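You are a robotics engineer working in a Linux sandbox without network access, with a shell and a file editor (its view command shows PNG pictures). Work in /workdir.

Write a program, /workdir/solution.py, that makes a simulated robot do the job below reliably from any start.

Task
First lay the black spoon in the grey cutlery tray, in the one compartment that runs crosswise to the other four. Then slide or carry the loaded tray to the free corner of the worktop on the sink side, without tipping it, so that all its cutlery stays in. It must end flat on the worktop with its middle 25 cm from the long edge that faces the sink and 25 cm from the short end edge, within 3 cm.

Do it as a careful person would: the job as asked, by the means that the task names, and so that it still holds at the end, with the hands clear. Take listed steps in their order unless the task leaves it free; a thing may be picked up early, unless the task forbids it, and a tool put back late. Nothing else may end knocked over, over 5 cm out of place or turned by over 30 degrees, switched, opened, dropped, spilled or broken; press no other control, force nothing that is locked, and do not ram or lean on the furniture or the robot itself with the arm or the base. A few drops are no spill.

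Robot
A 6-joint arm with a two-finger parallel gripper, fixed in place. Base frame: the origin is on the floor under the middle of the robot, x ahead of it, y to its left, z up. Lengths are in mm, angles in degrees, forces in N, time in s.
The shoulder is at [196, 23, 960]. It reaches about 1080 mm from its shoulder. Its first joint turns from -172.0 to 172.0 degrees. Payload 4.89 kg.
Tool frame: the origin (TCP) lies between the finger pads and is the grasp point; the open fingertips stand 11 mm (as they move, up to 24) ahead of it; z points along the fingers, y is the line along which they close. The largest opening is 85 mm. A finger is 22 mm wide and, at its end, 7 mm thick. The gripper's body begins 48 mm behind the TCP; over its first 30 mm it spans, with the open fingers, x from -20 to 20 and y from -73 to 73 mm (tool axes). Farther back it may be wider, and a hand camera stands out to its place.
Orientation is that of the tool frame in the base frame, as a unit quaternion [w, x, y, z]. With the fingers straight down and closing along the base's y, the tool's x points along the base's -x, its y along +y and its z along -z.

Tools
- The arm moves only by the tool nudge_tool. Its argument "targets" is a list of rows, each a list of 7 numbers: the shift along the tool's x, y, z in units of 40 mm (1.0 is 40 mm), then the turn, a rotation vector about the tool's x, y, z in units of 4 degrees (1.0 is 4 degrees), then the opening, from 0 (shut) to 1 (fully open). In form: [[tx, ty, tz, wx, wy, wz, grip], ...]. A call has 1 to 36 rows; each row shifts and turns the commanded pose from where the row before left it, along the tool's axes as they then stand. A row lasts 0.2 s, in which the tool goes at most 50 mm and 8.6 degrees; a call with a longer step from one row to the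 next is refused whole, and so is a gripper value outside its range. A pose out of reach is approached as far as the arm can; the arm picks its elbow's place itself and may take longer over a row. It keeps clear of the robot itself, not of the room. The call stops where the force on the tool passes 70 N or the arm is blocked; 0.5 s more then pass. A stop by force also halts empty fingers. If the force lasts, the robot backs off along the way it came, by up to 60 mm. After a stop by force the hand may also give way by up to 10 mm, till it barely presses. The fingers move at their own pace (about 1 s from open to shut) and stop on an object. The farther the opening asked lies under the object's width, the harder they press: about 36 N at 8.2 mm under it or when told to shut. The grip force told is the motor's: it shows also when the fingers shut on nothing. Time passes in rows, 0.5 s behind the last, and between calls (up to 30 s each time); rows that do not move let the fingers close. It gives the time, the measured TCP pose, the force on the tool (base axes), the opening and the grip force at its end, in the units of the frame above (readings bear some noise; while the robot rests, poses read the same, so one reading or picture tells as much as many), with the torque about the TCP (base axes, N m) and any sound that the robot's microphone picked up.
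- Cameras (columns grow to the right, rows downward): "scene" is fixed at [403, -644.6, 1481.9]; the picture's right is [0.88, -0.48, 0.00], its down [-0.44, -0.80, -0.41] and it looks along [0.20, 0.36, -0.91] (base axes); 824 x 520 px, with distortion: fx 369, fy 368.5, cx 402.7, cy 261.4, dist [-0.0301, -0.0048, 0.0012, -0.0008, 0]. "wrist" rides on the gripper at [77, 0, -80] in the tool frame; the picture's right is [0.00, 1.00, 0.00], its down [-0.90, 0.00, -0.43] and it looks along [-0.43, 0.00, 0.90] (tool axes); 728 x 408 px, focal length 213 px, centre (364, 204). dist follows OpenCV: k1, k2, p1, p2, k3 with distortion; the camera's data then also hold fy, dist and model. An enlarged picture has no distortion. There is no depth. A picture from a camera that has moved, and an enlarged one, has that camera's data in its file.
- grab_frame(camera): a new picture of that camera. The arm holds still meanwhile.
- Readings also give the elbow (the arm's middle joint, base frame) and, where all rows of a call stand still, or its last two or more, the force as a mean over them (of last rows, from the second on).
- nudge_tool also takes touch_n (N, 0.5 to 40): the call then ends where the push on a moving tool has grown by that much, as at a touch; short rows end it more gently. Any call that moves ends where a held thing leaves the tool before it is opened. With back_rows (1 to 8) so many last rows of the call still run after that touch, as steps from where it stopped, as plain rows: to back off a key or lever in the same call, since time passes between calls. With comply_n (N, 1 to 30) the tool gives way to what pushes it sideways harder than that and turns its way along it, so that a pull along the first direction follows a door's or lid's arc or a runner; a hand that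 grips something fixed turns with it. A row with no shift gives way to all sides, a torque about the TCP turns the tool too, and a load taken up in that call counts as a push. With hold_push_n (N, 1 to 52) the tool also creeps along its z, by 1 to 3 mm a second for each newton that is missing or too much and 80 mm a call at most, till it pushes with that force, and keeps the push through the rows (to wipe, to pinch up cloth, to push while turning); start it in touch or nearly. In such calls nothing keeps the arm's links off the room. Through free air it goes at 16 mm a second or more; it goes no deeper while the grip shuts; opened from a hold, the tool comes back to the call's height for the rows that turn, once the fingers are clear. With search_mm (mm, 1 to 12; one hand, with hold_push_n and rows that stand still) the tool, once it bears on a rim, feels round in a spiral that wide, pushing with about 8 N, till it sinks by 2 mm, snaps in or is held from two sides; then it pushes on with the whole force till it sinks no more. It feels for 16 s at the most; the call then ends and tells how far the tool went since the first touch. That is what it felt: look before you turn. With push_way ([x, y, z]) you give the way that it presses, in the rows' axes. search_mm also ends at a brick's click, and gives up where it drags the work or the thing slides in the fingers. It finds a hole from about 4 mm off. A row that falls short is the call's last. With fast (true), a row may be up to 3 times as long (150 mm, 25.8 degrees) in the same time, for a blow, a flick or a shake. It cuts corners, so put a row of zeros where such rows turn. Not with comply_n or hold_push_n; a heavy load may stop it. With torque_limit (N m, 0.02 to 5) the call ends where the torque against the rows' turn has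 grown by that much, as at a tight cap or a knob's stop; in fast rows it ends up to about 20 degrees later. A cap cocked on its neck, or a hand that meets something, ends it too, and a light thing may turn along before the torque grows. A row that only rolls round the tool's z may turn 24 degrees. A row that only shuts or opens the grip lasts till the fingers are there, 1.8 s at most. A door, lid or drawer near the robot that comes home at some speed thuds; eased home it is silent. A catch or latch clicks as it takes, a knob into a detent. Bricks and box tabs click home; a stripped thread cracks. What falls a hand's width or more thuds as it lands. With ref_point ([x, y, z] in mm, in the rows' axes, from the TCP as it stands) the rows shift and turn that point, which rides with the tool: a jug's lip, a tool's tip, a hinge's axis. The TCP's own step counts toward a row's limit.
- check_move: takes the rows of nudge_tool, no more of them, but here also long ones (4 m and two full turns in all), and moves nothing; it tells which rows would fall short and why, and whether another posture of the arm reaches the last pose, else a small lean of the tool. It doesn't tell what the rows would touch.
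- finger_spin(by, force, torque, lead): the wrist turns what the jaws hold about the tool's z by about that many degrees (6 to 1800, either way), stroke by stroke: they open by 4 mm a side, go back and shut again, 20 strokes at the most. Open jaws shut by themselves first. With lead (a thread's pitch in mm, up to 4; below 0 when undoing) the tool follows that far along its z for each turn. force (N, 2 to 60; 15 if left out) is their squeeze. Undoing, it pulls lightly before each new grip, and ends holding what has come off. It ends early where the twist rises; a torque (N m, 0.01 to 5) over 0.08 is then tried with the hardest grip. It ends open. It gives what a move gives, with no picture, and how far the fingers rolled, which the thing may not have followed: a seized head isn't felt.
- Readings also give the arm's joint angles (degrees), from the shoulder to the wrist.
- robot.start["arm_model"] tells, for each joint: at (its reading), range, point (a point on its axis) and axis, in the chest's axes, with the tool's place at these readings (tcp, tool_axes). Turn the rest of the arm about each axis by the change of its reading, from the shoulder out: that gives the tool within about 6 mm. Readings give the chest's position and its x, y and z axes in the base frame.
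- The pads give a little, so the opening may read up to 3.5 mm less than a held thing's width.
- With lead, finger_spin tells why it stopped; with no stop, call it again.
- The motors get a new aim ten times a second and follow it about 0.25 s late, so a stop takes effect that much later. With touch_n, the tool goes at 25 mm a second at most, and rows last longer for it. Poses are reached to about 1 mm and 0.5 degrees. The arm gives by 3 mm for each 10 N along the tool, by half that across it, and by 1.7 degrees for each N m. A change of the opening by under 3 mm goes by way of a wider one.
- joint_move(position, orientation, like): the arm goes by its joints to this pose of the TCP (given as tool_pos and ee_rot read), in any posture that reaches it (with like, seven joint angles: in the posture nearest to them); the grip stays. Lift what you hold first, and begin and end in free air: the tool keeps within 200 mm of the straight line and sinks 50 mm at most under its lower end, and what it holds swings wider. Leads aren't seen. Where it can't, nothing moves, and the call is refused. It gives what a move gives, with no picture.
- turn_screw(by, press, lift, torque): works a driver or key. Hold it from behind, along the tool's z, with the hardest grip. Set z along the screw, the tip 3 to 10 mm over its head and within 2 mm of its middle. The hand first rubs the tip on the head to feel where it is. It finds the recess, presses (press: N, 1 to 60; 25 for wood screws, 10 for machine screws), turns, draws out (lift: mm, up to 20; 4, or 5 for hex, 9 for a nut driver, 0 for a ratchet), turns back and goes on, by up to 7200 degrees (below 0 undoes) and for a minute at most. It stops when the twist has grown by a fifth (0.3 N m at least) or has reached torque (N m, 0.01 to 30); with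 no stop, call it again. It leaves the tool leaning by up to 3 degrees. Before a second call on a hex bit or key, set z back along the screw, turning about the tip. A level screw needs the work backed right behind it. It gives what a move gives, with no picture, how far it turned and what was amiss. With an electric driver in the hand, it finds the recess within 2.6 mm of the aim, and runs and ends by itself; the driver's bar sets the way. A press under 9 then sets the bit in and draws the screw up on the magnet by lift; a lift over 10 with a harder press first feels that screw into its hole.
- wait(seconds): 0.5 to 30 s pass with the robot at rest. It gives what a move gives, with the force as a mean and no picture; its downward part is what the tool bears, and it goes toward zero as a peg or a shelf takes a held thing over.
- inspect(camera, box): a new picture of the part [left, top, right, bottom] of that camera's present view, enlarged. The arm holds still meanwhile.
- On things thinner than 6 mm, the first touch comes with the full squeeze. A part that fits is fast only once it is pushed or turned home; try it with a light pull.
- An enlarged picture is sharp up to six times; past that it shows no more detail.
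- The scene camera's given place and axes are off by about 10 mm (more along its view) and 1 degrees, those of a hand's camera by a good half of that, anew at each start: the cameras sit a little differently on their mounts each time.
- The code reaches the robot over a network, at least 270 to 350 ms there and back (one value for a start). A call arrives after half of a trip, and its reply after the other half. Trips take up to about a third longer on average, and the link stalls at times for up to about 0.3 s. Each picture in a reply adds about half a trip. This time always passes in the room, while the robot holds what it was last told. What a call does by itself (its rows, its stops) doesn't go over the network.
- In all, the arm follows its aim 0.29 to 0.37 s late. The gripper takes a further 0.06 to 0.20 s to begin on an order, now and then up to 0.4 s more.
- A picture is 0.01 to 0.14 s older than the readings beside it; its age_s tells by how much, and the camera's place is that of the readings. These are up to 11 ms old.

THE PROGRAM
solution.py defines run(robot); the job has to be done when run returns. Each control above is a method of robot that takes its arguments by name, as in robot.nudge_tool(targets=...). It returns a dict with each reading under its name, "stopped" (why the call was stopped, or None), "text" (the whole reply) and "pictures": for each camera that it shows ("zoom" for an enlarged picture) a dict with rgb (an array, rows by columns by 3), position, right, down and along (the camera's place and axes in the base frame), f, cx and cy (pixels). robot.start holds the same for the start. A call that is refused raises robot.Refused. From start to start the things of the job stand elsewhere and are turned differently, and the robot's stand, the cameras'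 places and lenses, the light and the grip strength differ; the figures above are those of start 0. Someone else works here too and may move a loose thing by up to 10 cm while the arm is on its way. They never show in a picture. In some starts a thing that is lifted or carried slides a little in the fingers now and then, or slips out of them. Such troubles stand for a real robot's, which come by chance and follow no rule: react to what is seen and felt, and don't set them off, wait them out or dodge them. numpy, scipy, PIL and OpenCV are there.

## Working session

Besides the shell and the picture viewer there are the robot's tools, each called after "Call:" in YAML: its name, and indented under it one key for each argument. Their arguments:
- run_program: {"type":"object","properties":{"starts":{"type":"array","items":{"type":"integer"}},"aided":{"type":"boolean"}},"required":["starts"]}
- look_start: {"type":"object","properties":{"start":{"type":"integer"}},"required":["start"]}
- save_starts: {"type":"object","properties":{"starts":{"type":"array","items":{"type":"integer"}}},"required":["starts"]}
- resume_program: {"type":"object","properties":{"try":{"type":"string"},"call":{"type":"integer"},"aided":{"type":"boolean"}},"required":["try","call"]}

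Start 0 reads:
t: 0.0
tool_pos: [279.5, -486.1, 1146.3]
ee_rot: [0.0, 0.0, 1.0, 0.0]
contact_force: [-0.1, 1.2, 0.9]
wrist_torque: [0.02, 0.02, 0.02]
width: 85.2
gripper_force: 0.0
joint angles: [-80.3, 3.3, 0.0, 86.2, 89.4, 90.0, -80.2]
elbow: [70.5, -23.1, 1383.3]
chest position: [-0.0, 0.1, 960.1]
chest axes: [[1.0, 0.0, 0.0], [0.0, 1.0, 0.0], [0.0, 0.0, 1.0]]
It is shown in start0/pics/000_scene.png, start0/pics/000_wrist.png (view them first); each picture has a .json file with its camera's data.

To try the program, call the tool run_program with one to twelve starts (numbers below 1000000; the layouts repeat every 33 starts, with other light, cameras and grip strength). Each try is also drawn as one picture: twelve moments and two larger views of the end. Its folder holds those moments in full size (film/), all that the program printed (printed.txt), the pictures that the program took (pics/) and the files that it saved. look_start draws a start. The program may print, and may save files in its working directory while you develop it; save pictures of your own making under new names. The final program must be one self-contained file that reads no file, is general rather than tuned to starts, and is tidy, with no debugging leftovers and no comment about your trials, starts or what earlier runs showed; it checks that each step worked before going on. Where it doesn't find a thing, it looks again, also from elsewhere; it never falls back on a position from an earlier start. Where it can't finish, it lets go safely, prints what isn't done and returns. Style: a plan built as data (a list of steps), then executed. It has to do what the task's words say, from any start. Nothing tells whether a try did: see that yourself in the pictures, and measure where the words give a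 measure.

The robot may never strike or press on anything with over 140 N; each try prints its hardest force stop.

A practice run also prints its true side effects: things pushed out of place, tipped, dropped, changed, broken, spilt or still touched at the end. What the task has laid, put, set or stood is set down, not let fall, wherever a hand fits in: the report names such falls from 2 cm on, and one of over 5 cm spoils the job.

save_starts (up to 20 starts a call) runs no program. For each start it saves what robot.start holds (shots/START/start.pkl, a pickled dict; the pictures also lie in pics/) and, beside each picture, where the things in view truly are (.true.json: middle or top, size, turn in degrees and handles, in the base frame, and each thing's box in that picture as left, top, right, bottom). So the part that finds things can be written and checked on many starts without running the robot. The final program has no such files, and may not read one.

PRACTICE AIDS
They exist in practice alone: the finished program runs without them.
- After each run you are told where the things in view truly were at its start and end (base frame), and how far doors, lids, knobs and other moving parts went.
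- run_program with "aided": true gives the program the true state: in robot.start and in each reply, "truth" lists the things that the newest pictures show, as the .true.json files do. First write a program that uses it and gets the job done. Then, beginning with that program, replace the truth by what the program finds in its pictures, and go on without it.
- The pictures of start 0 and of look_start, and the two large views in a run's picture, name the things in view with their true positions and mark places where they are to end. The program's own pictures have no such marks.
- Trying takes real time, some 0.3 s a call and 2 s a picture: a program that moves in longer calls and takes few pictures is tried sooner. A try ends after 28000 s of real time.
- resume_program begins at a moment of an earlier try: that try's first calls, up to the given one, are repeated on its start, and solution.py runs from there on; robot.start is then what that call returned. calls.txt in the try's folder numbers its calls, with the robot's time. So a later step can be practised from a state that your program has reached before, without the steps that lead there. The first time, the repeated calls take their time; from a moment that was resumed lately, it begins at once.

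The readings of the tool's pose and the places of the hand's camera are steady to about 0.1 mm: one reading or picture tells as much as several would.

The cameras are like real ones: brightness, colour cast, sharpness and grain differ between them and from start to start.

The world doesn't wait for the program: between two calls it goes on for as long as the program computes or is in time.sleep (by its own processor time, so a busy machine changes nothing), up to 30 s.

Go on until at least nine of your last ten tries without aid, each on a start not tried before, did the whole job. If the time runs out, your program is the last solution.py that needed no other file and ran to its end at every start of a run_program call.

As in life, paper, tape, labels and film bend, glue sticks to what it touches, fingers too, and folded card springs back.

```bash
cd /workdir && ls -laR . | head -50 && cat start0/pics/*.json && nproc && python3 -c "import cv2, numpy, scipy; print(cv2.__version__, numpy.__version__, scipy.__version__)"
```

```text
.:
total 16
drwxr-xr-x  4 agent agent 4096 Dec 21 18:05 .
drwxr-xr-x 22 root  root  4096 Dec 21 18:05 ..
drwxr-xr-x  2 agent agent 4096 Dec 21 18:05 pics
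drwxr-xr-x  3 agent agent 4096 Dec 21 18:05 start0

./pics:
total 8
drwxr-xr-x 2 agent agent 4096 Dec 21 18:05 .
drwxr-xr-x 4 agent agent 4096 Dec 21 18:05 ..

./start0:
total 12
drwxr-xr-x 3 agent agent 4096 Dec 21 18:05 .
drwxr-xr-x 4 agent agent 4096 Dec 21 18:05 ..
drwxr-xr-x 2 agent agent 4096 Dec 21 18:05 pics

./start0/pics:
total 860
drwxr-xr-x 2 agent agent   4096 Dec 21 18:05 .
drwxr-xr-x 3 agent agent   4096 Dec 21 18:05 ..
-rw-r--r-- 1 agent agent    276 Jan  1  1970 000_scene.json
-rw-r--r-- 1 agent agent 533386 Jan  1  1970 000_scene.png
-rw-r--r-- 1 agent agent    195 Jan  1  1970 000_wrist.json
-rw-r--r-- 1 agent agent 325519 Jan  1  1970 000_wrist.png
{"position": [403.0, -644.6, 1481.9], "right": [0.8787, -0.4773, 0.0], "down": [-0.4351, -0.801, -0.4113], "along": [0.1963, 0.3614, -0.9115], "f": 369.0, "cx": 402.7, "cy": 261.4, "fy": 368.5, "dist": [-0.0301, -0.0048, 0.0012, -0.0008, 0], "model": "radial", "age_s": 0.025}{"position": [201.7, -485.8, 1225.7], "right": [-0.0001, 1.0, 0.0008], "down": [0.9022, -0.0003, 0.4314], "along": [0.4314, 0.0007, -0.9022], "f": 212.6, "cx": 364.0, "cy": 204.0, "age_s": 0.025}2
4.12.0 2.3.5 1.16.1
```

View /workdir/start0/pics/000_scene.png

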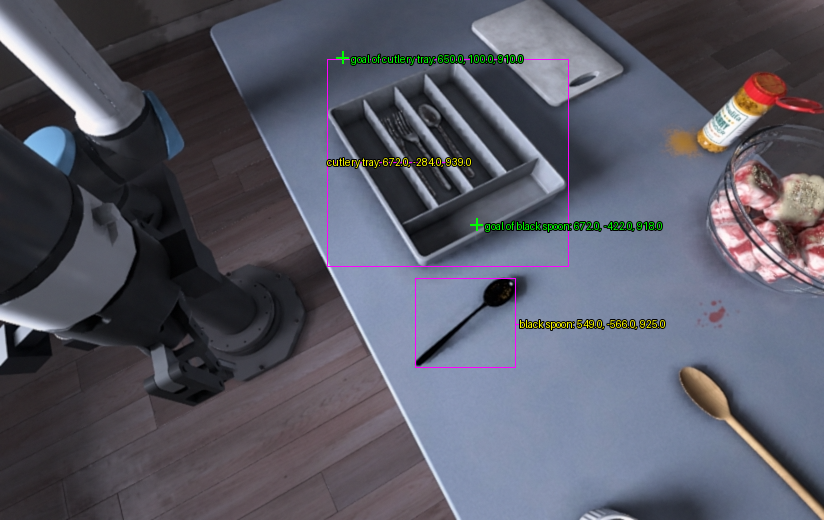

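View /workdir/start0/pics/000_wrist.png

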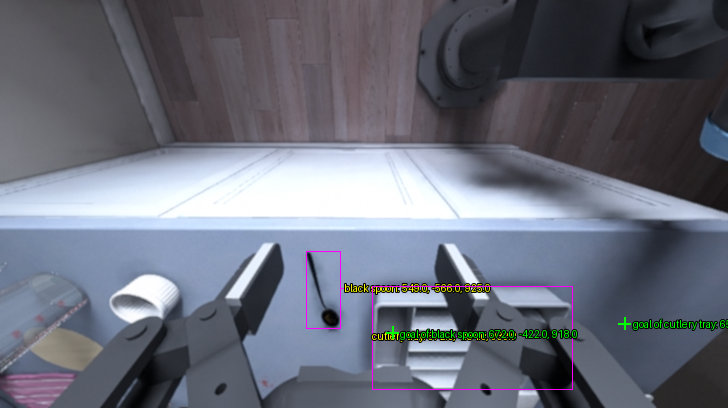

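Call:
save_starts:
  starts: [0,1,2,3,4,5,6,7,8,9,10,11,12,13,14,15,16,17,18,19]

```text
shots/0: start.pkl, pics/000_scene.true.json, pics/000_wrist.true.json
shots/1: start.pkl, pics/000_scene.true.json, pics/000_wrist.true.json
shots/2: start.pkl, pics/000_scene.true.json, pics/000_wrist.true.json
shots/3: start.pkl, pics/000_scene.true.json, pics/000_wrist.true.json
shots/4: start.pkl, pics/000_scene.true.json, pics/000_wrist.true.json
shots/5: start.pkl, pics/000_scene.true.json, pics/000_wrist.true.json
shots/6: start.pkl, pics/000_scene.true.json, pics/000_wrist.true.json
shots/7: start.pkl, pics/000_scene.true.json, pics/000_wrist.true.json
shots/8: start.pkl, pics/000_scene.true.json, pics/000_wrist.true.json
shots/9: start.pkl, pics/000_scene.true.json, pics/000_wrist.true.json
shots/10: start.pkl, pics/000_scene.true.json, pics/000_wrist.true.json
shots/11: start.pkl, pics/000_scene.true.json, pics/000_wrist.true.json
shots/12: start.pkl, pics/000_scene.true.json, pics/000_wrist.true.json
shots/13: start.pkl, pics/000_scene.true.json, pics/000_wrist.true.json
shots/14: start.pkl, pics/000_scene.true.json, pics/000_wrist.true.json
shots/15: start.pkl, pics/000_scene.true.json, pics/000_wrist.true.json
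shots/16: start.pkl, pics/000_scene.true.json, pics/000_wrist.true.json
shots/17: start.pkl, pics/000_scene.true.json, pics/000_wrist.true.json
shots/18: start.pkl, pics/000_scene.true.json, pics/000_wrist.true.json
shots/19: start.pkl, pics/000_scene.true.json, pics/000_wrist.true.json
```

```bash
cd /workdir && ls -R shots/0 && cat shots/0/pics/000_scene.true.json && echo && cat shots/0/pics/000_wrist.true.json && python3 -c "
import pickle
d=pickle.load(open('shots/0/start.pkl','rb'))
for k,v in d.items():
    if k=='pictures':
        for c,p in v.items():
            print(c,{a:(b.shape if hasattr(b,'shape') else b) for a,b in p.items()})
    else: print(k,repr(v))
"
```

```text
shots/0:
pics
start.pkl

shots/0/pics:
000_scene.json
000_scene.png
000_scene.true.json
000_wrist.json
000_wrist.png
000_wrist.true.json
{"time_s": 0.0, "things": [{"name": "black spoon", "centre": [549.0, -566.0, 925.0], "size": [202.0, 40.0, 21.0], "yaw": 11.0, "tilt": 0, "foot_top_z": [914.0, 935.0], "box": [415, 278, 515, 367]}, {"name": "tray", "top": [672.0, -422.0, 918.0], "size": [262.0, 56.0], "yaw": 180.0}, {"name": "cutlery tray", "centre": [672.0, -284.0, 939.0], "size": [290.0, 360.0, 50.0], "yaw": 180.0, "tilt": 0, "foot_top_z": [914.0, 964.0], "box": [327, 59, 568, 266]}, {"name": "peninsula worktop", "top": [815.0, -420.0, 914.0], "size": [810.0, 1520.0], "yaw": 180.0}]}
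{"time_s": 0.0, "things": [{"name": "black spoon", "centre": [549.0, -566.0, 925.0], "size": [202.0, 40.0, 21.0], "yaw": 11.0, "tilt": 0, "foot_top_z": [914.0, 935.0], "box": [306, 251, 340, 328]}, {"name": "tray", "top": [672.0, -422.0, 918.0], "size": [262.0, 56.0], "yaw": 180.0}, {"name": "cutlery tray", "centre": [672.0, -284.0, 939.0], "size": [290.0, 360.0, 50.0], "yaw": 180.0, "tilt": 0, "foot_top_z": [914.0, 964.0], "box": [372, 286, 572, 389]}, {"name": "peninsula worktop", "top": [815.0, -420.0, 914.0], "size": [810.0, 1520.0], "yaw": 180.0}]}stopped None
text 't: 0.0\ntool_pos: [279.5, -486.1, 1146.3]\nee_rot: [0.0, 0.0, 1.0, 0.0]\ncontact_force: [-0.1, 1.2, 0.9]\nwrist_torque: [0.02, 0.02, 0.02]\nwidth: 85.2\ngripper_force: 0.0\njoint angles: [-80.3, 3.3, 0.0, 86.2, 89.4, 90.0, -80.2]\nelbow: [70.5, -23.1, 1383.3]\nchest position: [-0.0, 0.1, 960.1]\nchest axes: [[1.0, 0.0, 0.0], [0.0, 1.0, 0.0], [0.0, 0.0, 1.0]]'
t 0.0
tool_pos [279.5, -486.1, 1146.3]
ee_rot [0.0, 0.0, 1.0, 0.0]
contact_force [-0.1, 1.2, 0.9]
wrist_torque [0.02, 0.02, 0.02]
width 85.2
gripper_force 0.0
joint angles [-80.3, 3.3, 0.0, 86.2, 89.4, 90.0, -80.2]
elbow [70.5, -23.1, 1383.3]
chest position [-0.0, 0.1, 960.1]
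chest axes [[1.0, 0.0, 0.0], [0.0, 1.0, 0.0], [0.0, 0.0, 1.0]]
scene {'position': (3,), 'right': (3,), 'down': (3,), 'along': (3,), 'f': 369.0, 'cx': 402.7, 'cy': 261.4, 'fy': 368.5, 'dist': (5,), 'model': 'radial', 'age_s': 0.025, 'rgb': (520, 824, 3)}
wrist {'position': (3,), 'right': (3,), 'down': (3,), 'along': (3,), 'f': 212.6, 'cx': 364.0, 'cy': 204.0, 'age_s': 0.025, 'rgb': (408, 728, 3)}
arm_model {'at': [-80.25, 3.25, 0.0, 86.19, 89.44, 90.0, -80.25], 'range': [[-170.0, 170.0], [-95.0, 112.0], [0.0, 0.0], [2.0, 164.0], [-66.0, 273.0], [-170.0, 170.0], [-175.0, 175.0]], 'point': [[60.0, 0.0, 0.0], [196.0, 23.4, 0.0], [196.0, 23.4, 0.0], [71.0, -22.6, 424.3], [137.4, -408.9, 428.1], [262.5, -387.4, 428.1], [279.5, -485.9, 328.1]], 'axis': [[0.0, 0.0, 1.0], [0.9856, 0.1693, 0.0], [0.0, 0.0, 0.0], [0.9856, 0.1693, 0.0], [-0.9856, -0.1693, 0.0], [-0.1693, 0.9856, 0.0], [0.0, 0.0, -1.0]], 'slides': [False, False, False, False, False, False, False], 'tcp': [279.5, -485.9, 186.1], 'tool_axes': [[-1.0, 0.0, 0.0], [0.0, 1.0, 0.0], [0.0, 0.0, -1.0]]}
```

Call:
save_starts:
  starts: [20,21,22,23,24,25,26,27,28,29,30,31,32]

```text
shots/20: start.pkl, pics/000_scene.true.json, pics/000_wrist.true.json
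shots/21: start.pkl, pics/000_scene.true.json, pics/000_wrist.true.json
shots/22: start.pkl, pics/000_scene.true.json, pics/000_wrist.true.json
shots/23: start.pkl, pics/000_scene.true.json, pics/000_wrist.true.json
shots/24: start.pkl, pics/000_scene.true.json, pics/000_wrist.true.json
shots/25: start.pkl, pics/000_scene.true.json, pics/000_wrist.true.json
shots/26: start.pkl, pics/000_scene.true.json, pics/000_wrist.true.json
shots/27: start.pkl, pics/000_scene.true.json, pics/000_wrist.true.json
shots/28: start.pkl, pics/000_scene.true.json, pics/000_wrist.true.json
shots/29: start.pkl, pics/000_scene.true.json, pics/000_wrist.true.json
shots/30: start.pkl, pics/000_scene.true.json, pics/000_wrist.true.json
shots/31: start.pkl, pics/000_scene.true.json, pics/000_wrist.true.json
shots/32: start.pkl, pics/000_scene.true.json, pics/000_wrist.true.json
```

```bash
cd /workdir && python3 -c "
import json,pickle,glob
for s in range(20):
    d=pickle.load(open(f'shots/{s}/start.pkl','rb'))
    t=json.load(open(f'shots/{s}/pics/000_scene.true.json'))['things']
    print(s,d['tool_pos'],d['ee_rot'],d['chest position'],d['pictures']['scene']['position'],d['pictures']['scene']['along'], d['pictures']['scene']['rgb'].shape,d['pictures']['scene']['f'], d['pictures']['wrist']['f'])
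    for x in t: print('    ',{k:v for k,v in x.items() if k!='box'})
"
```

```text
0 [279.5, -486.1, 1146.3] [0.0, 0.0, 1.0, 0.0] [-0.0, 0.1, 960.1] [ 403.  -644.6 1481.9] [ 0.1963  0.3614 -0.9115] (520, 824, 3) 369.0 212.6
     {'name': 'black spoon', 'centre': [549.0, -566.0, 925.0], 'size': [202.0, 40.0, 21.0], 'yaw': 11.0, 'tilt': 0, 'foot_top_z': [914.0, 935.0]}
     {'name': 'tray', 'top': [672.0, -422.0, 918.0], 'size': [262.0, 56.0], 'yaw': 180.0}
     {'name': 'cutlery tray', 'centre': [672.0, -284.0, 939.0], 'size': [290.0, 360.0, 50.0], 'yaw': 180.0, 'tilt': 0, 'foot_top_z': [914.0, 964.0]}
     {'name': 'peninsula worktop', 'top': [815.0, -420.0, 914.0], 'size': [810.0, 1520.0], 'yaw': 180.0}
1 [273.7, -400.6, 1176.3] [0.0, 0.0, 1.0, 0.0] [-0.2, -0.1, 959.9] [ 398.1 -644.8 1481.7] [-0.1284  0.3441 -0.9301] (520, 824, 3) 358.3 212.6
     {'name': 'black spoon', 'centre': [599.0, -540.0, 925.0], 'size': [202.0, 40.0, 21.0], 'yaw': -46.0, 'tilt': 0, 'foot_top_z': [914.0, 935.0]}
     {'name': 'tray', 'top': [589.0, -390.0, 918.0], 'size': [262.0, 56.0], 'yaw': 180.0}
     {'name': 'cutlery tray', 'centre': [589.0, -252.0, 939.0], 'size': [290.0, 360.0, 50.0], 'yaw': 180.0, 'tilt': 0, 'foot_top_z': [914.0, 964.0]}
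     {'name': 'peninsula worktop', 'top': [765.0, -370.0, 914.0], 'size': [810.0, 1520.0], 'yaw': 180.0}
     {'name': 'fork', 'centre': [539.0, -219.0, 929.0], 'size': [195.0, 25.0, 22.0], 'yaw': 90.0, 'tilt': 0, 'foot_top_z': [918.0, 940.0], 'handles': [[539.0, -246.0, 925.0]]}
     {'name': 'fork', 'centre': [571.0, -219.0, 929.0], 'size': [195.0, 25.0, 22.0], 'yaw': 90.0, 'tilt': 0, 'foot_top_z': [918.0, 940.0], 'handles': [[571.0, -246.0, 925.0]]}
2 [542.1, -142.4, 1161.9] [0.001, 0.001, 1.0, 0.0] [-0.1, 0.0, 959.9] [  62.4 -645.2 1488.5] [ 0.8194  0.3151 -0.4788] (520, 824, 3) 378.0 212.6
     {'name': 'black spoon', 'centre': [636.0, -588.0, 925.0], 'size': [202.0, 40.0, 21.0], 'yaw': 62.0, 'tilt': 0, 'foot_top_z': [914.0, 935.0]}
     {'name': 'tray', 'top': [518.0, -393.0, 918.0], 'size': [262.0, 56.0], 'yaw': 180.0}
     {'name': 'cutlery tray', 'centre': [518.0, -255.0, 939.0], 'size': [290.0, 360.0, 50.0], 'yaw': 180.0, 'tilt': 0, 'foot_top_z': [914.0, 964.0]}
     {'name': 'peninsula worktop', 'top': [715.0, -370.0, 914.0], 'size': [810.0, 1520.0], 'yaw': 180.0}
     {'name': 'dessert spoon', 'centre': [552.0, -222.0, 927.0], 'size': [189.0, 39.0, 18.0], 'yaw': 90.0, 'tilt': 0, 'foot_top_z': [918.0, 936.0], 'handles': [[552.0, -249.0, 926.0]]}
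     {'name': 'fork', 'centre': [500.0, -222.0, 929.0], 'size': [195.0, 25.0, 22.0], 'yaw': 90.0, 'tilt': 0, 'foot_top_z': [918.0, 940.0], 'handles': [[500.0, -250.0, 925.0]]}
     {'name': 'fork', 'centre': [468.0, -222.0, 929.0], 'size': [195.0, 25.0, 22.0], 'yaw': 90.0, 'tilt': 0, 'foot_top_z': [918.0, 940.0], 'handles': [[468.0, -250.0, 925.0]]}
3 [528.0, 84.0, 1158.8] [0.0, 0.0, 1.0, 0.0] [-0.0, -0.0, 959.9] [ 222.9 -642.8 1642.7] [ 0.1918  0.4734 -0.8597] (520, 824, 3) 387.5 212.6
     {'name': 'black spoon', 'centre': [507.0, -703.0, 925.0], 'size': [202.0, 40.0, 21.0], 'yaw': 48.0, 'tilt': 0, 'foot_top_z': [914.0, 935.0]}
     {'name': 'tray', 'top': [579.0, -515.0, 918.0], 'size': [262.0, 56.0], 'yaw': 180.0}
     {'name': 'cutlery tray', 'centre': [579.0, -377.0, 939.0], 'size': [290.0, 360.0, 50.0], 'yaw': 180.0, 'tilt': 0, 'foot_top_z': [914.0, 964.0]}
     {'name': 'peninsula worktop', 'top': [815.0, -470.0, 914.0], 'size': [810.0, 1520.0], 'yaw': 180.0}
4 [502.0, -249.8, 1225.7] [0.0, 0.0, 1.0, 0.0] [0.0, -0.1, 959.9] [ 229.1 -646.2 1644.3] [ 0.6044  0.2561 -0.7544] (520, 824, 3) 388.2 212.6
     {'name': 'black spoon', 'centre': [686.0, -694.0, 925.0], 'size': [202.0, 40.0, 21.0], 'yaw': -6.0, 'tilt': 0, 'foot_top_z': [914.0, 935.0]}
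     {'name': 'tray', 'top': [663.0, -395.0, 918.0], 'size': [262.0, 56.0], 'yaw': 180.0}
     {'name': 'cutlery tray', 'centre': [663.0, -257.0, 939.0], 'size': [290.0, 360.0, 50.0], 'yaw': 180.0, 'tilt': 0, 'foot_top_z': [914.0, 964.0]}
     {'name': 'fork', 'centre': [613.0, -224.0, 929.0], 'size': [195.0, 25.0, 22.0], 'yaw': 90.0, 'tilt': 0, 'foot_top_z': [918.0, 940.0], 'handles': [[613.0, -252.0, 925.0]]}
     {'name': 'fork', 'centre': [645.0, -224.0, 929.0], 'size': [195.0, 25.0, 22.0], 'yaw': 90.0, 'tilt': 0, 'foot_top_z': [918.0, 940.0], 'handles': [[645.0, -252.0, 925.0]]}
     {'name': 'dessert spoon', 'centre': [697.0, -224.0, 927.0], 'size': [189.0, 39.0, 18.0], 'yaw': 90.0, 'tilt': 0, 'foot_top_z': [918.0, 936.0], 'handles': [[697.0, -251.0, 926.0]]}
5 [392.1, -400.2, 1168.2] [0.0, 0.0, 1.0, 0.0] [0.2, -0.1, 960.0] [  52.4 -643.2 1482.4] [ 0.158   0.4469 -0.8805] (520, 824, 3) 411.5 212.6
     {'name': 'black spoon', 'centre': [408.0, -690.0, 925.0], 'size': [202.0, 40.0, 21.0], 'yaw': 98.0, 'tilt': 0, 'foot_top_z': [914.0, 935.0]}
     {'name': 'tray', 'top': [579.0, -411.0, 918.0], 'size': [262.0, 56.0], 'yaw': 180.0}
     {'name': 'cutlery tray', 'centre': [579.0, -273.0, 939.0], 'size': [290.0, 360.0, 50.0], 'yaw': 180.0, 'tilt': 0, 'foot_top_z': [914.0, 964.0]}
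     {'name': 'peninsula worktop', 'top': [765.0, -420.0, 914.0], 'size': [810.0, 1520.0], 'yaw': 180.0}
     {'name': 'fork', 'centre': [529.0, -240.0, 929.0], 'size': [195.0, 25.0, 22.0], 'yaw': 90.0, 'tilt': 0, 'foot_top_z': [918.0, 940.0], 'handles': [[529.0, -267.0, 925.0]]}
     {'name': 'fork', 'centre': [561.0, -240.0, 929.0], 'size': [195.0, 25.0, 22.0], 'yaw': 90.0, 'tilt': 0, 'foot_top_z': [918.0, 940.0], 'handles': [[561.0, -267.0, 925.0]]}
     {'name': 'dessert spoon', 'centre': [613.0, -240.0, 927.0], 'size': [189.0, 39.0, 18.0], 'yaw': 90.0, 'tilt': 0, 'foot_top_z': [918.0, 936.0], 'handles': [[613.0, -266.0, 926.0]]}
6 [529.0, -185.4, 1172.4] [0.0, 0.0, 1.0, 0.0] [0.0, -0.1, 960.2] [ 229.9 -646.  1645. ] [ 0.6553  0.2596 -0.7094] (520, 824, 3) 386.0 212.6
     {'name': 'black spoon', 'centre': [514.0, -595.0, 925.0], 'size': [202.0, 40.0, 21.0], 'yaw': 174.0, 'tilt': 0, 'foot_top_z': [914.0, 935.0]}
     {'name': 'tray', 'top': [664.0, -362.0, 918.0], 'size': [262.0, 56.0], 'yaw': 180.0}
     {'name': 'cutlery tray', 'centre': [664.0, -224.0, 939.0], 'size': [290.0, 360.0, 50.0], 'yaw': 180.0, 'tilt': 0, 'foot_top_z': [914.0, 964.0]}
     {'name': 'peninsula worktop', 'top': [765.0, -370.0, 914.0], 'size': [810.0, 1520.0], 'yaw': 180.0}
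     {'name': 'fork', 'centre': [614.0, -191.0, 929.0], 'size': [195.0, 25.0, 22.0], 'yaw': 90.0, 'tilt': 0, 'foot_top_z': [918.0, 940.0], 'handles': [[614.0, -218.0, 925.0]]}
     {'name': 'fork', 'centre': [646.0, -191.0, 929.0], 'size': [195.0, 25.0, 22.0], 'yaw': 90.0, 'tilt': 0, 'foot_top_z': [918.0, 940.0], 'handles': [[646.0, -218.0, 925.0]]}
     {'name': 'dessert spoon', 'centre': [698.0, -191.0, 927.0], 'size': [189.0, 39.0, 18.0], 'yaw': 90.0, 'tilt': 0, 'foot_top_z': [918.0, 936.0], 'handles': [[698.0, -217.0, 926.0]]}
7 [37.4, -526.6, 1148.2] [0.0, 0.0, 1.0, 0.0] [-0.0, -0.2, 959.9] [ 397.8 -645.4 1641.5] [-0.1472  0.3017 -0.942 ] (520, 824, 3) 417.0 212.6
     {'name': 'black spoon', 'centre': [495.0, -768.0, 925.0], 'size': [202.0, 40.0, 21.0], 'yaw': 14.0, 'tilt': 0, 'foot_top_z': [914.0, 935.0]}
     {'name': 'tray', 'top': [440.0, -612.0, 918.0], 'size': [262.0, 56.0], 'yaw': 180.0}
     {'name': 'cutlery tray', 'centre': [440.0, -474.0, 939.0], 'size': [290.0, 360.0, 50.0], 'yaw': 180.0, 'tilt': 0, 'foot_top_z': [914.0, 964.0]}
     {'name': 'peninsula worktop', 'top': [715.0, -420.0, 914.0], 'size': [810.0, 1520.0], 'yaw': 180.0}
     {'name': 'fork', 'centre': [390.0, -441.0, 929.0], 'size': [195.0, 25.0, 22.0], 'yaw': 90.0, 'tilt': 0, 'foot_top_z': [918.0, 940.0], 'handles': [[390.0, -469.0, 925.0]]}
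8 [439.5, -347.6, 1197.7] [0.0, 0.0, 1.0, 0.0] [-0.1, -0.0, 960.4] [  59.6 -494.9 1485.3] [ 0.6377  0.3435 -0.6895] (520, 824, 3) 397.9 212.6
     {'name': 'black spoon', 'centre': [540.0, -731.0, 925.0], 'size': [202.0, 40.0, 21.0], 'yaw': 53.0, 'tilt': 0, 'foot_top_z': [914.0, 935.0]}
     {'name': 'tray', 'top': [557.0, -402.0, 918.0], 'size': [262.0, 56.0], 'yaw': 180.0}
     {'name': 'cutlery tray', 'centre': [557.0, -264.0, 939.0], 'size': [290.0, 360.0, 50.0], 'yaw': 180.0, 'tilt': 0, 'foot_top_z': [914.0, 964.0]}
     {'name': 'peninsula worktop', 'top': [765.0, -420.0, 914.0], 'size': [810.0, 1520.0], 'yaw': 180.0}
     {'name': 'fork', 'centre': [507.0, -231.0, 929.0], 'size': [195.0, 25.0, 22.0], 'yaw': 90.0, 'tilt': 0, 'foot_top_z': [918.0, 940.0], 'handles': [[507.0, -259.0, 925.0]]}
     {'name': 'fork', 'centre': [539.0, -231.0, 929.0], 'size': [195.0, 25.0, 22.0], 'yaw': 90.0, 'tilt': 0, 'foot_top_z': [918.0, 940.0], 'handles': [[539.0, -259.0, 925.0]]}
     {'name': 'dessert spoon', 'centre': [591.0, -231.0, 927.0], 'size': [189.0, 39.0, 18.0], 'yaw': 90.0, 'tilt': 0, 'foot_top_z': [918.0, 936.0], 'handles': [[591.0, -258.0, 926.0]]}
9 [500.8, -145.6, 1243.2] [0.0, 0.0, 1.0, 0.0] [-0.1, 0.1, 960.0] [  48.4 -640.6 1644. ] [-0.1072  0.6261 -0.7724] (520, 824, 3) 330.8 212.6
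     {'name': 'black spoon', 'centre': [546.0, -526.0, 925.0], 'size': [202.0, 40.0, 21.0], 'yaw': -162.0, 'tilt': 0, 'foot_top_z': [914.0, 935.0]}
     {'name': 'tray', 'top': [564.0, -338.0, 918.0], 'size': [262.0, 56.0], 'yaw': 180.0}
     {'name': 'cutlery tray', 'centre': [564.0, -200.0, 939.0], 'size': [290.0, 360.0, 50.0], 'yaw': 180.0, 'tilt': 0, 'foot_top_z': [914.0, 964.0]}
     {'name': 'peninsula worktop', 'top': [715.0, -370.0, 914.0], 'size': [810.0, 1520.0], 'yaw': 180.0}
     {'name': 'fork', 'centre': [514.0, -167.0, 929.0], 'size': [195.0, 25.0, 22.0], 'yaw': 90.0, 'tilt': 0, 'foot_top_z': [918.0, 940.0], 'handles': [[514.0, -194.0, 925.0]]}
     {'name': 'fork', 'centre': [546.0, -167.0, 929.0], 'size': [195.0, 25.0, 22.0], 'yaw': 90.0, 'tilt': 0, 'foot_top_z': [918.0, 940.0], 'handles': [[546.0, -194.0, 925.0]]}
     {'name': 'dessert spoon', 'centre': [598.0, -167.0, 927.0], 'size': [189.0, 39.0, 18.0], 'yaw': 90.0, 'tilt': 0, 'foot_top_z': [918.0, 936.0], 'handles': [[598.0, -193.0, 926.0]]}
10 [157.4, -447.3, 1244.9] [0.0, 0.0, 1.0, 0.0] [0.0, -0.1, 960.0] [ 396.9 -644.1 1482.2] [-0.2083  0.3945 -0.895 ] (520, 824, 3) 334.2 212.6
     {'name': 'black spoon', 'centre': [649.0, -640.0, 925.0], 'size': [202.0, 40.0, 21.0], 'yaw': -160.0, 'tilt': 0, 'foot_top_z': [914.0, 935.0]}
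     {'name': 'tray', 'top': [669.0, -515.0, 918.0], 'size': [262.0, 56.0], 'yaw': 180.0}
     {'name': 'cutlery tray', 'centre': [669.0, -377.0, 939.0], 'size': [290.0, 360.0, 50.0], 'yaw': 180.0, 'tilt': 0, 'foot_top_z': [914.0, 964.0]}
     {'name': 'peninsula worktop', 'top': [715.0, -470.0, 914.0], 'size': [810.0, 1520.0], 'yaw': 180.0}
11 [521.5, -183.8, 1176.2] [0.0, 0.0, 1.0, 0.0] [-0.1, -0.0, 960.1] [ 225.8 -497.7 1481.9] [ 0.3839  0.1527 -0.9107] (520, 824, 3) 342.6 212.6
     {'name': 'black spoon', 'centre': [405.0, -763.0, 925.0], 'size': [202.0, 40.0, 21.0], 'yaw': -92.0, 'tilt': 0, 'foot_top_z': [914.0, 935.0]}
     {'name': 'tray', 'top': [613.0, -531.0, 918.0], 'size': [262.0, 56.0], 'yaw': 180.0}
     {'name': 'cutlery tray', 'centre': [613.0, -393.0, 939.0], 'size': [290.0, 360.0, 50.0], 'yaw': 180.0, 'tilt': 0, 'foot_top_z': [914.0, 964.0]}
     {'name': 'peninsula worktop', 'top': [765.0, -470.0, 914.0], 'size': [810.0, 1520.0], 'yaw': 180.0}
     {'name': 'fork', 'centre': [563.0, -360.0, 929.0], 'size': [195.0, 25.0, 22.0], 'yaw': 90.0, 'tilt': 0, 'foot_top_z': [918.0, 940.0], 'handles': [[563.0, -388.0, 925.0]]}
     {'name': 'fork', 'centre': [595.0, -360.0, 929.0], 'size': [195.0, 25.0, 22.0], 'yaw': 90.0, 'tilt': 0, 'foot_top_z': [918.0, 940.0], 'handles': [[595.0, -388.0, 925.0]]}
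     {'name': 'dessert spoon', 'centre': [647.0, -360.0, 927.0], 'size': [189.0, 39.0, 18.0], 'yaw': 90.0, 'tilt': 0, 'foot_top_z': [918.0, 936.0], 'handles': [[647.0, -387.0, 926.0]]}
12 [395.5, -396.7, 1160.8] [0.0, 0.0, 1.0, 0.0] [0.1, 0.0, 959.9] [ 226.5 -643.1 1483.9] [ 0.4264  0.4535 -0.7826] (520, 824, 3) 365.0 212.6
     {'name': 'black spoon', 'centre': [547.0, -641.0, 925.0], 'size': [202.0, 40.0, 21.0], 'yaw': -49.0, 'tilt': 0, 'foot_top_z': [914.0, 935.0]}
     {'name': 'tray', 'top': [654.0, -360.0, 918.0], 'size': [262.0, 56.0], 'yaw': 180.0}
     {'name': 'cutlery tray', 'centre': [654.0, -222.0, 939.0], 'size': [290.0, 360.0, 50.0], 'yaw': 180.0, 'tilt': 0, 'foot_top_z': [914.0, 964.0]}
     {'name': 'peninsula worktop', 'top': [715.0, -420.0, 914.0], 'size': [810.0, 1520.0], 'yaw': 180.0}
     {'name': 'fork', 'centre': [636.0, -189.0, 929.0], 'size': [195.0, 25.0, 22.0], 'yaw': 90.0, 'tilt': 0, 'foot_top_z': [918.0, 940.0], 'handles': [[636.0, -216.0, 925.0]]}
     {'name': 'dessert spoon', 'centre': [688.0, -189.0, 927.0], 'size': [189.0, 39.0, 18.0], 'yaw': 90.0, 'tilt': 0, 'foot_top_z': [918.0, 936.0], 'handles': [[688.0, -215.0, 926.0]]}
13 [314.0, -449.1, 1193.2] [0.0, 0.0, 1.0, 0.0] [-0.0, 0.1, 960.0] [ 406.3 -644.6 1483.1] [ 0.4179  0.3609 -0.8337] (520, 824, 3) 363.5 212.6
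     {'name': 'black spoon', 'centre': [480.0, -624.0, 925.0], 'size': [202.0, 40.0, 21.0], 'yaw': 157.0, 'tilt': 0, 'foot_top_z': [914.0, 935.0]}
     {'name': 'tray', 'top': [619.0, -462.0, 918.0], 'size': [262.0, 56.0], 'yaw': 180.0}
     {'name': 'cutlery tray', 'centre': [619.0, -324.0, 939.0], 'size': [290.0, 360.0, 50.0], 'yaw': 180.0, 'tilt': 0, 'foot_top_z': [914.0, 964.0]}
     {'name': 'peninsula worktop', 'top': [765.0, -370.0, 914.0], 'size': [810.0, 1520.0], 'yaw': 180.0}
     {'name': 'fork', 'centre': [569.0, -291.0, 929.0], 'size': [195.0, 25.0, 22.0], 'yaw': 90.0, 'tilt': 0, 'foot_top_z': [918.0, 940.0], 'handles': [[569.0, -319.0, 925.0]]}
     {'name': 'fork', 'centre': [601.0, -291.0, 929.0], 'size': [195.0, 25.0, 22.0], 'yaw': 90.0, 'tilt': 0, 'foot_top_z': [918.0, 940.0], 'handles': [[601.0, -319.0, 925.0]]}
14 [539.6, -152.1, 1171.6] [0.001, 0.001, 1.0, 0.0] [-0.1, 0.2, 960.1] [ 400.8 -642.  1482.9] [ 0.047   0.531  -0.8461] (520, 824, 3) 353.7 212.6
     {'name': 'black spoon', 'centre': [519.0, -617.0, 925.0], 'size': [202.0, 40.0, 21.0], 'yaw': -71.0, 'tilt': 0, 'foot_top_z': [914.0, 935.0]}
     {'name': 'tray', 'top': [654.0, -425.0, 918.0], 'size': [262.0, 56.0], 'yaw': 180.0}
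     {'name': 'cutlery tray', 'centre': [654.0, -287.0, 939.0], 'size': [290.0, 360.0, 50.0], 'yaw': 180.0, 'tilt': 0, 'foot_top_z': [914.0, 964.0]}
     {'name': 'peninsula worktop', 'top': [715.0, -470.0, 914.0], 'size': [810.0, 1520.0], 'yaw': 180.0}
     {'name': 'fork', 'centre': [604.0, -254.0, 929.0], 'size': [195.0, 25.0, 22.0], 'yaw': 90.0, 'tilt': 0, 'foot_top_z': [918.0, 940.0], 'handles': [[604.0, -282.0, 925.0]]}
     {'name': 'fork', 'centre': [636.0, -254.0, 929.0], 'size': [195.0, 25.0, 22.0], 'yaw': 90.0, 'tilt': 0, 'foot_top_z': [918.0, 940.0], 'handles': [[636.0, -282.0, 925.0]]}
     {'name': 'dessert spoon', 'centre': [688.0, -254.0, 927.0], 'size': [189.0, 39.0, 18.0], 'yaw': 90.0, 'tilt': 0, 'foot_top_z': [918.0, 936.0], 'handles': [[688.0, -281.0, 926.0]]}
15 [402.2, -261.9, 1149.0] [0.0, 0.0, 1.0, 0.0] [-0.0, -0.2, 960.2] [  58.2 -494.  1484.6] [ 0.5474  0.3988 -0.7357] (520, 824, 3) 391.9 212.6
     {'name': 'black spoon', 'centre': [649.0, -608.0, 925.0], 'size': [202.0, 40.0, 21.0], 'yaw': -16.0, 'tilt': 0, 'foot_top_z': [914.0, 935.0]}
     {'name': 'tray', 'top': [679.0, -504.0, 918.0], 'size': [262.0, 56.0], 'yaw': 180.0}
     {'name': 'cutlery tray', 'centre': [679.0, -366.0, 939.0], 'size': [290.0, 360.0, 50.0], 'yaw': 180.0, 'tilt': 0, 'foot_top_z': [914.0, 964.0]}
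     {'name': 'fork', 'centre': [661.0, -333.0, 929.0], 'size': [195.0, 25.0, 22.0], 'yaw': 90.0, 'tilt': 0, 'foot_top_z': [918.0, 940.0], 'handles': [[661.0, -361.0, 925.0]]}
     {'name': 'dessert spoon', 'centre': [713.0, -333.0, 927.0], 'size': [189.0, 39.0, 18.0], 'yaw': 90.0, 'tilt': 0, 'foot_top_z': [918.0, 936.0], 'handles': [[713.0, -360.0, 926.0]]}
16 [98.5, -463.9, 1210.6] [0.0, 0.0, 1.0, 0.0] [-0.1, -0.1, 959.9] [ 222.6 -643.3 1481.1] [ 0.1637  0.4129 -0.8959] (520, 824, 3) 357.8 212.6
     {'name': 'black spoon', 'centre': [421.0, -605.0, 925.0], 'size': [202.0, 40.0, 21.0], 'yaw': -151.0, 'tilt': 0, 'foot_top_z': [914.0, 935.0]}
     {'name': 'tray', 'top': [483.0, -434.0, 918.0], 'size': [262.0, 56.0], 'yaw': -180.0}
     {'name': 'cutlery tray', 'centre': [483.0, -296.0, 939.0], 'size': [290.0, 360.0, 50.0], 'yaw': -180.0, 'tilt': 0, 'foot_top_z': [914.0, 964.0]}
     {'name': 'peninsula worktop', 'top': [765.0, -420.0, 914.0], 'size': [810.0, 1520.0], 'yaw': 180.0}
17 [289.5, -375.9, 1232.6] [0.0, 0.0, 1.0, 0.0] [0.1, 0.0, 960.0] [ 400.5 -496.3 1481.1] [ 0.0322  0.247  -0.9685] (520, 824, 3) 335.2 212.6
     {'name': 'black spoon', 'centre': [767.0, -664.0, 925.0], 'size': [202.0, 40.0, 21.0], 'yaw': -173.0, 'tilt': 0, 'foot_top_z': [914.0, 935.0]}
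     {'name': 'tray', 'top': [726.0, -400.0, 918.0], 'size': [262.0, 56.0], 'yaw': 180.0}
     {'name': 'cutlery tray', 'centre': [726.0, -262.0, 939.0], 'size': [290.0, 360.0, 50.0], 'yaw': 180.0, 'tilt': 0, 'foot_top_z': [914.0, 964.0]}
     {'name': 'peninsula worktop', 'top': [815.0, -420.0, 914.0], 'size': [810.0, 1520.0], 'yaw': 180.0}
18 [542.3, -141.7, 1178.5] [0.001, 0.001, 1.0, 0.0] [-0.0, -0.0, 960.0] [  55.5 -641.6 1484.4] [ 0.3627  0.5595 -0.7452] (520, 824, 3) 412.5 212.6
     {'name': 'black spoon', 'centre': [437.0, -604.0, 925.0], 'size': [202.0, 40.0, 21.0], 'yaw': 42.0, 'tilt': 0, 'foot_top_z': [914.0, 935.0]}
     {'name': 'tray', 'top': [588.0, -364.0, 918.0], 'size': [262.0, 56.0], 'yaw': 180.0}
     {'name': 'cutlery tray', 'centre': [588.0, -226.0, 939.0], 'size': [290.0, 360.0, 50.0], 'yaw': 180.0, 'tilt': 0, 'foot_top_z': [914.0, 964.0]}
     {'name': 'peninsula worktop', 'top': [715.0, -420.0, 914.0], 'size': [810.0, 1520.0], 'yaw': 180.0}
     {'name': 'fork', 'centre': [538.0, -193.0, 929.0], 'size': [195.0, 25.0, 22.0], 'yaw': 90.0, 'tilt': 0, 'foot_top_z': [918.0, 940.0], 'handles': [[538.0, -221.0, 925.0]]}
     {'name': 'fork', 'centre': [570.0, -193.0, 929.0], 'size': [195.0, 25.0, 22.0], 'yaw': 90.0, 'tilt': 0, 'foot_top_z': [918.0, 940.0], 'handles': [[570.0, -221.0, 925.0]]}
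     {'name': 'dessert spoon', 'centre': [622.0, -193.0, 927.0], 'size': [189.0, 39.0, 18.0], 'yaw': 90.0, 'tilt': 0, 'foot_top_z': [918.0, 936.0], 'handles': [[622.0, -220.0, 926.0]]}
     {'name': 'kitchen scale tare button', 'centre': [778.0, 115.0, 933.0], 'handles': [[778.0, 115.0, 935.0]], 'moves': 'slides', 'axis': [0.0, 0.0, -1.0], 'now': -0.0, 'shut_open': [0.0, 2.0]}
19 [472.7, -301.0, 1200.8] [0.0, 0.0, 1.0, 0.0] [-0.1, 0.1, 960.1] [ 222.   488.4 1486.2] [ 0.1364 -0.7678 -0.626 ] (520, 824, 3) 442.4 212.6
     {'name': 'black spoon', 'centre': [702.0, -730.0, 925.0], 'size': [202.0, 40.0, 21.0], 'yaw': -21.0, 'tilt': 0, 'foot_top_z': [914.0, 935.0]}
     {'name': 'tray', 'top': [767.0, -452.0, 918.0], 'size': [262.0, 56.0], 'yaw': 180.0}
     {'name': 'cutlery tray', 'centre': [767.0, -314.0, 939.0], 'size': [290.0, 360.0, 50.0], 'yaw': 180.0, 'tilt': 0, 'foot_top_z': [914.0, 964.0]}
     {'name': 'peninsula worktop', 'top': [815.0, -470.0, 914.0], 'size': [810.0, 1520.0], 'yaw': 180.0}
     {'name': 'fork', 'centre': [749.0, -281.0, 929.0], 'size': [195.0, 25.0, 22.0], 'yaw': 90.0, 'tilt': 0, 'foot_top_z': [918.0, 940.0], 'handles': [[749.0, -308.0, 925.0]]}
     {'name': 'dessert spoon', 'centre': [801.0, -281.0, 927.0], 'size': [189.0, 39.0, 18.0], 'yaw': 90.0, 'tilt': 0, 'foot_top_z': [918.0, 936.0], 'handles': [[801.0, -307.0, 926.0]]}
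```

```bash
cd /workdir && mkdir -p dev && cat > dev/sheet.py <<'E'
import pickle,sys,cv2,numpy as np
def sheet(ims,cols,fn,scale=1.0):
    h=max(i.shape[0] for i in ims);w=max(i.shape[1] for i in ims)
    rows=(len(ims)+cols-1)//cols
    S=np.zeros((rows*h,cols*w,3),np.uint8)
    for k,i in enumerate(ims):
        S[k//cols*h:k//cols*h+i.shape[0],k%cols*w:k%cols*w+i.shape[1]]=i
    if scale!=1: S=cv2.resize(S,None,fx=scale,fy=scale,interpolation=cv2.INTER_AREA)
    cv2.imwrite(fn,S[:,:,::-1])
if __name__=='__main__':
    for g in range(6):
        ims=[]
        for s in range(g*6,min(33,g*6+6)):
            d=pickle.load(open(f'shots/{s}/start.pkl','rb'))
            im=d['pictures']['scene']['rgb'].copy()
            cv2.putText(im,str(s),(10,40),0,1.3,(255,255,0),2)
            ims.append(im)
        sheet(ims,2,f'dev/scenes{g}.png')
E
python3 dev/sheet.py; python3 -c "
import json,pickle,glob
for s in range(20,33):
    d=pickle.load(open(f'shots/{s}/start.pkl','rb'))
    t=json.load(open(f'shots/{s}/pics/000_scene.true.json'))['things']
    print(s,d['tool_pos'],d['pictures']['scene']['position'],d['pictures']['scene']['along'])
    for x in t: 
        if x['name'] not in ('fork','dessert spoon','tray'): print('    ',x['name'],x.get('centre',x.get('top')),x.get('yaw'),x.get('size'))
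"
```

```text
20 [497.7, 100.5, 1156.0] [  58.4 -642.1 1486. ] [ 0.5578  0.5257 -0.6423]
     black spoon [500.0, -514.0, 925.0] -17.0 [202.0, 40.0, 21.0]
     cutlery tray [621.0, -182.0, 939.0] 180.0 [290.0, 360.0, 50.0]
     peninsula worktop [715.0, -370.0, 914.0] 180.0 [810.0, 1520.0]
     kitchen scale tare button [769.0, 165.0, 933.0] None None
     kitchen scale [855.0, 220.0, 923.0] -90.0 [170.0, 220.0, 18.0]
21 [575.3, -38.5, 1141.2] [  60.8 -496.8 1485.7] [ 0.7169  0.2166 -0.6627]
     black spoon [419.0, -646.0, 925.0] 101.0 [202.0, 40.0, 21.0]
     cutlery tray [721.0, -303.0, 939.0] 180.0 [290.0, 360.0, 50.0]
     peninsula worktop [765.0, -420.0, 914.0] 180.0 [810.0, 1520.0]
     kitchen scale tare button [904.0, 70.0, 933.0] None None
22 [497.0, -13.7, 1213.7] [ 229.1 -491.6 1636.7] [ 0.4029  0.361  -0.841 ]
     black spoon [639.0, -781.0, 925.0] 95.0 [202.0, 40.0, 21.0]
     cutlery tray [667.0, -278.0, 939.0] 180.0 [290.0, 360.0, 50.0]
     peninsula worktop [765.0, -420.0, 914.0] 180.0 [810.0, 1520.0]
23 [322.9, -315.4, 1140.5] [ 402.7 -643.  1642.6] [ 0.1757  0.4603 -0.8702]
     black spoon [578.0, -600.0, 925.0] 119.0 [202.0, 40.0, 21.0]
     cutlery tray [613.0, -274.0, 939.0] 180.0 [290.0, 360.0, 50.0]
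     peninsula worktop [765.0, -420.0, 914.0] 180.0 [810.0, 1520.0]
24 [541.8, 141.9, 1206.3] [ 409.2 -644.1 1485.3] [ 0.615   0.3882 -0.6863]
     black spoon [530.0, -527.0, 925.0] -45.0 [202.0, 40.0, 21.0]
     cutlery tray [585.0, -243.0, 939.0] 180.0 [290.0, 360.0, 50.0]
     peninsula worktop [765.0, -420.0, 914.0] 180.0 [810.0, 1520.0]
25 [481.6, -286.6, 1218.3] [ 223.8 -643.5 1642.6] [ 0.2512  0.4323 -0.866 ]
     black spoon [533.0, -667.0, 925.0] 163.0 [202.0, 40.0, 21.0]
     cutlery tray [619.0, -331.0, 939.0] 180.0 [290.0, 360.0, 50.0]
     peninsula worktop [715.0, -420.0, 914.0] 180.0 [810.0, 1520.0]
26 [537.7, -9.5, 1212.2] [  49.4  639.9 1644.5] [-0.0402 -0.6731 -0.7385]
     black spoon [433.0, -447.0, 925.0] -106.0 [202.0, 40.0, 21.0]
     cutlery tray [667.0, -197.0, 939.0] 180.0 [290.0, 360.0, 50.0]
     peninsula worktop [765.0, -370.0, 914.0] 180.0 [810.0, 1520.0]
27 [546.3, -125.8, 1172.9] [ 222.9 -641.1 1643.8] [ 0.1891  0.5902 -0.7848]
     black spoon [689.0, -602.0, 925.0] 174.0 [202.0, 40.0, 21.0]
     cutlery tray [751.0, -232.0, 939.0] 180.0 [290.0, 360.0, 50.0]
     peninsula worktop [815.0, -420.0, 914.0] 180.0 [810.0, 1520.0]
28 [588.8, 120.7, 1171.0] [ 409.5 -496.6 1644.5] [ 0.6311  0.2286 -0.7412]
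     black spoon [588.0, -622.0, 925.0] 133.0 [202.0, 40.0, 21.0]
     cutlery tray [554.0, -309.0, 939.0] 180.0 [290.0, 360.0, 50.0]
     peninsula worktop [765.0, -370.0, 914.0] 180.0 [810.0, 1520.0]
29 [210.1, -425.4, 1229.9] [ 395.6 -646.  1641.8] [-0.2907  0.2675 -0.9186]
     black spoon [542.0, -666.0, 925.0] 145.0 [202.0, 40.0, 21.0]
     cutlery tray [551.0, -300.0, 939.0] 180.0 [290.0, 360.0, 50.0]
     peninsula worktop [765.0, -370.0, 914.0] 180.0 [810.0, 1520.0]
30 [403.5, -389.1, 1201.9] [  60.2 -644.9 1484.7] [ 0.643   0.3238 -0.694 ]
     black spoon [569.0, -622.0, 925.0] 123.0 [202.0, 40.0, 21.0]
     cutlery tray [639.0, -234.0, 939.0] 180.0 [290.0, 360.0, 50.0]
     peninsula worktop [815.0, -420.0, 914.0] 180.0 [810.0, 1520.0]
31 [281.1, -474.6, 1158.8] [ 400.  -643.1 1482.3] [ 3.000e-04  4.585e-01 -8.887e-01]
     black spoon [413.0, -568.0, 925.0] -61.0 [202.0, 40.0, 21.0]
     cutlery tray [657.0, -349.0, 939.0] 180.0 [290.0, 360.0, 50.0]
     peninsula worktop [765.0, -470.0, 914.0] 180.0 [810.0, 1520.0]
32 [468.9, -307.3, 1189.1] [ 215.5  490.3 1645.1] [-0.3008 -0.6425 -0.7048]
     black spoon [537.0, -718.0, 925.0] 66.0 [202.0, 40.0, 21.0]
     cutlery tray [717.0, -298.0, 939.0] 180.0 [290.0, 360.0, 50.0]
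     peninsula worktop [815.0, -420.0, 914.0] 180.0 [810.0, 1520.0]
```

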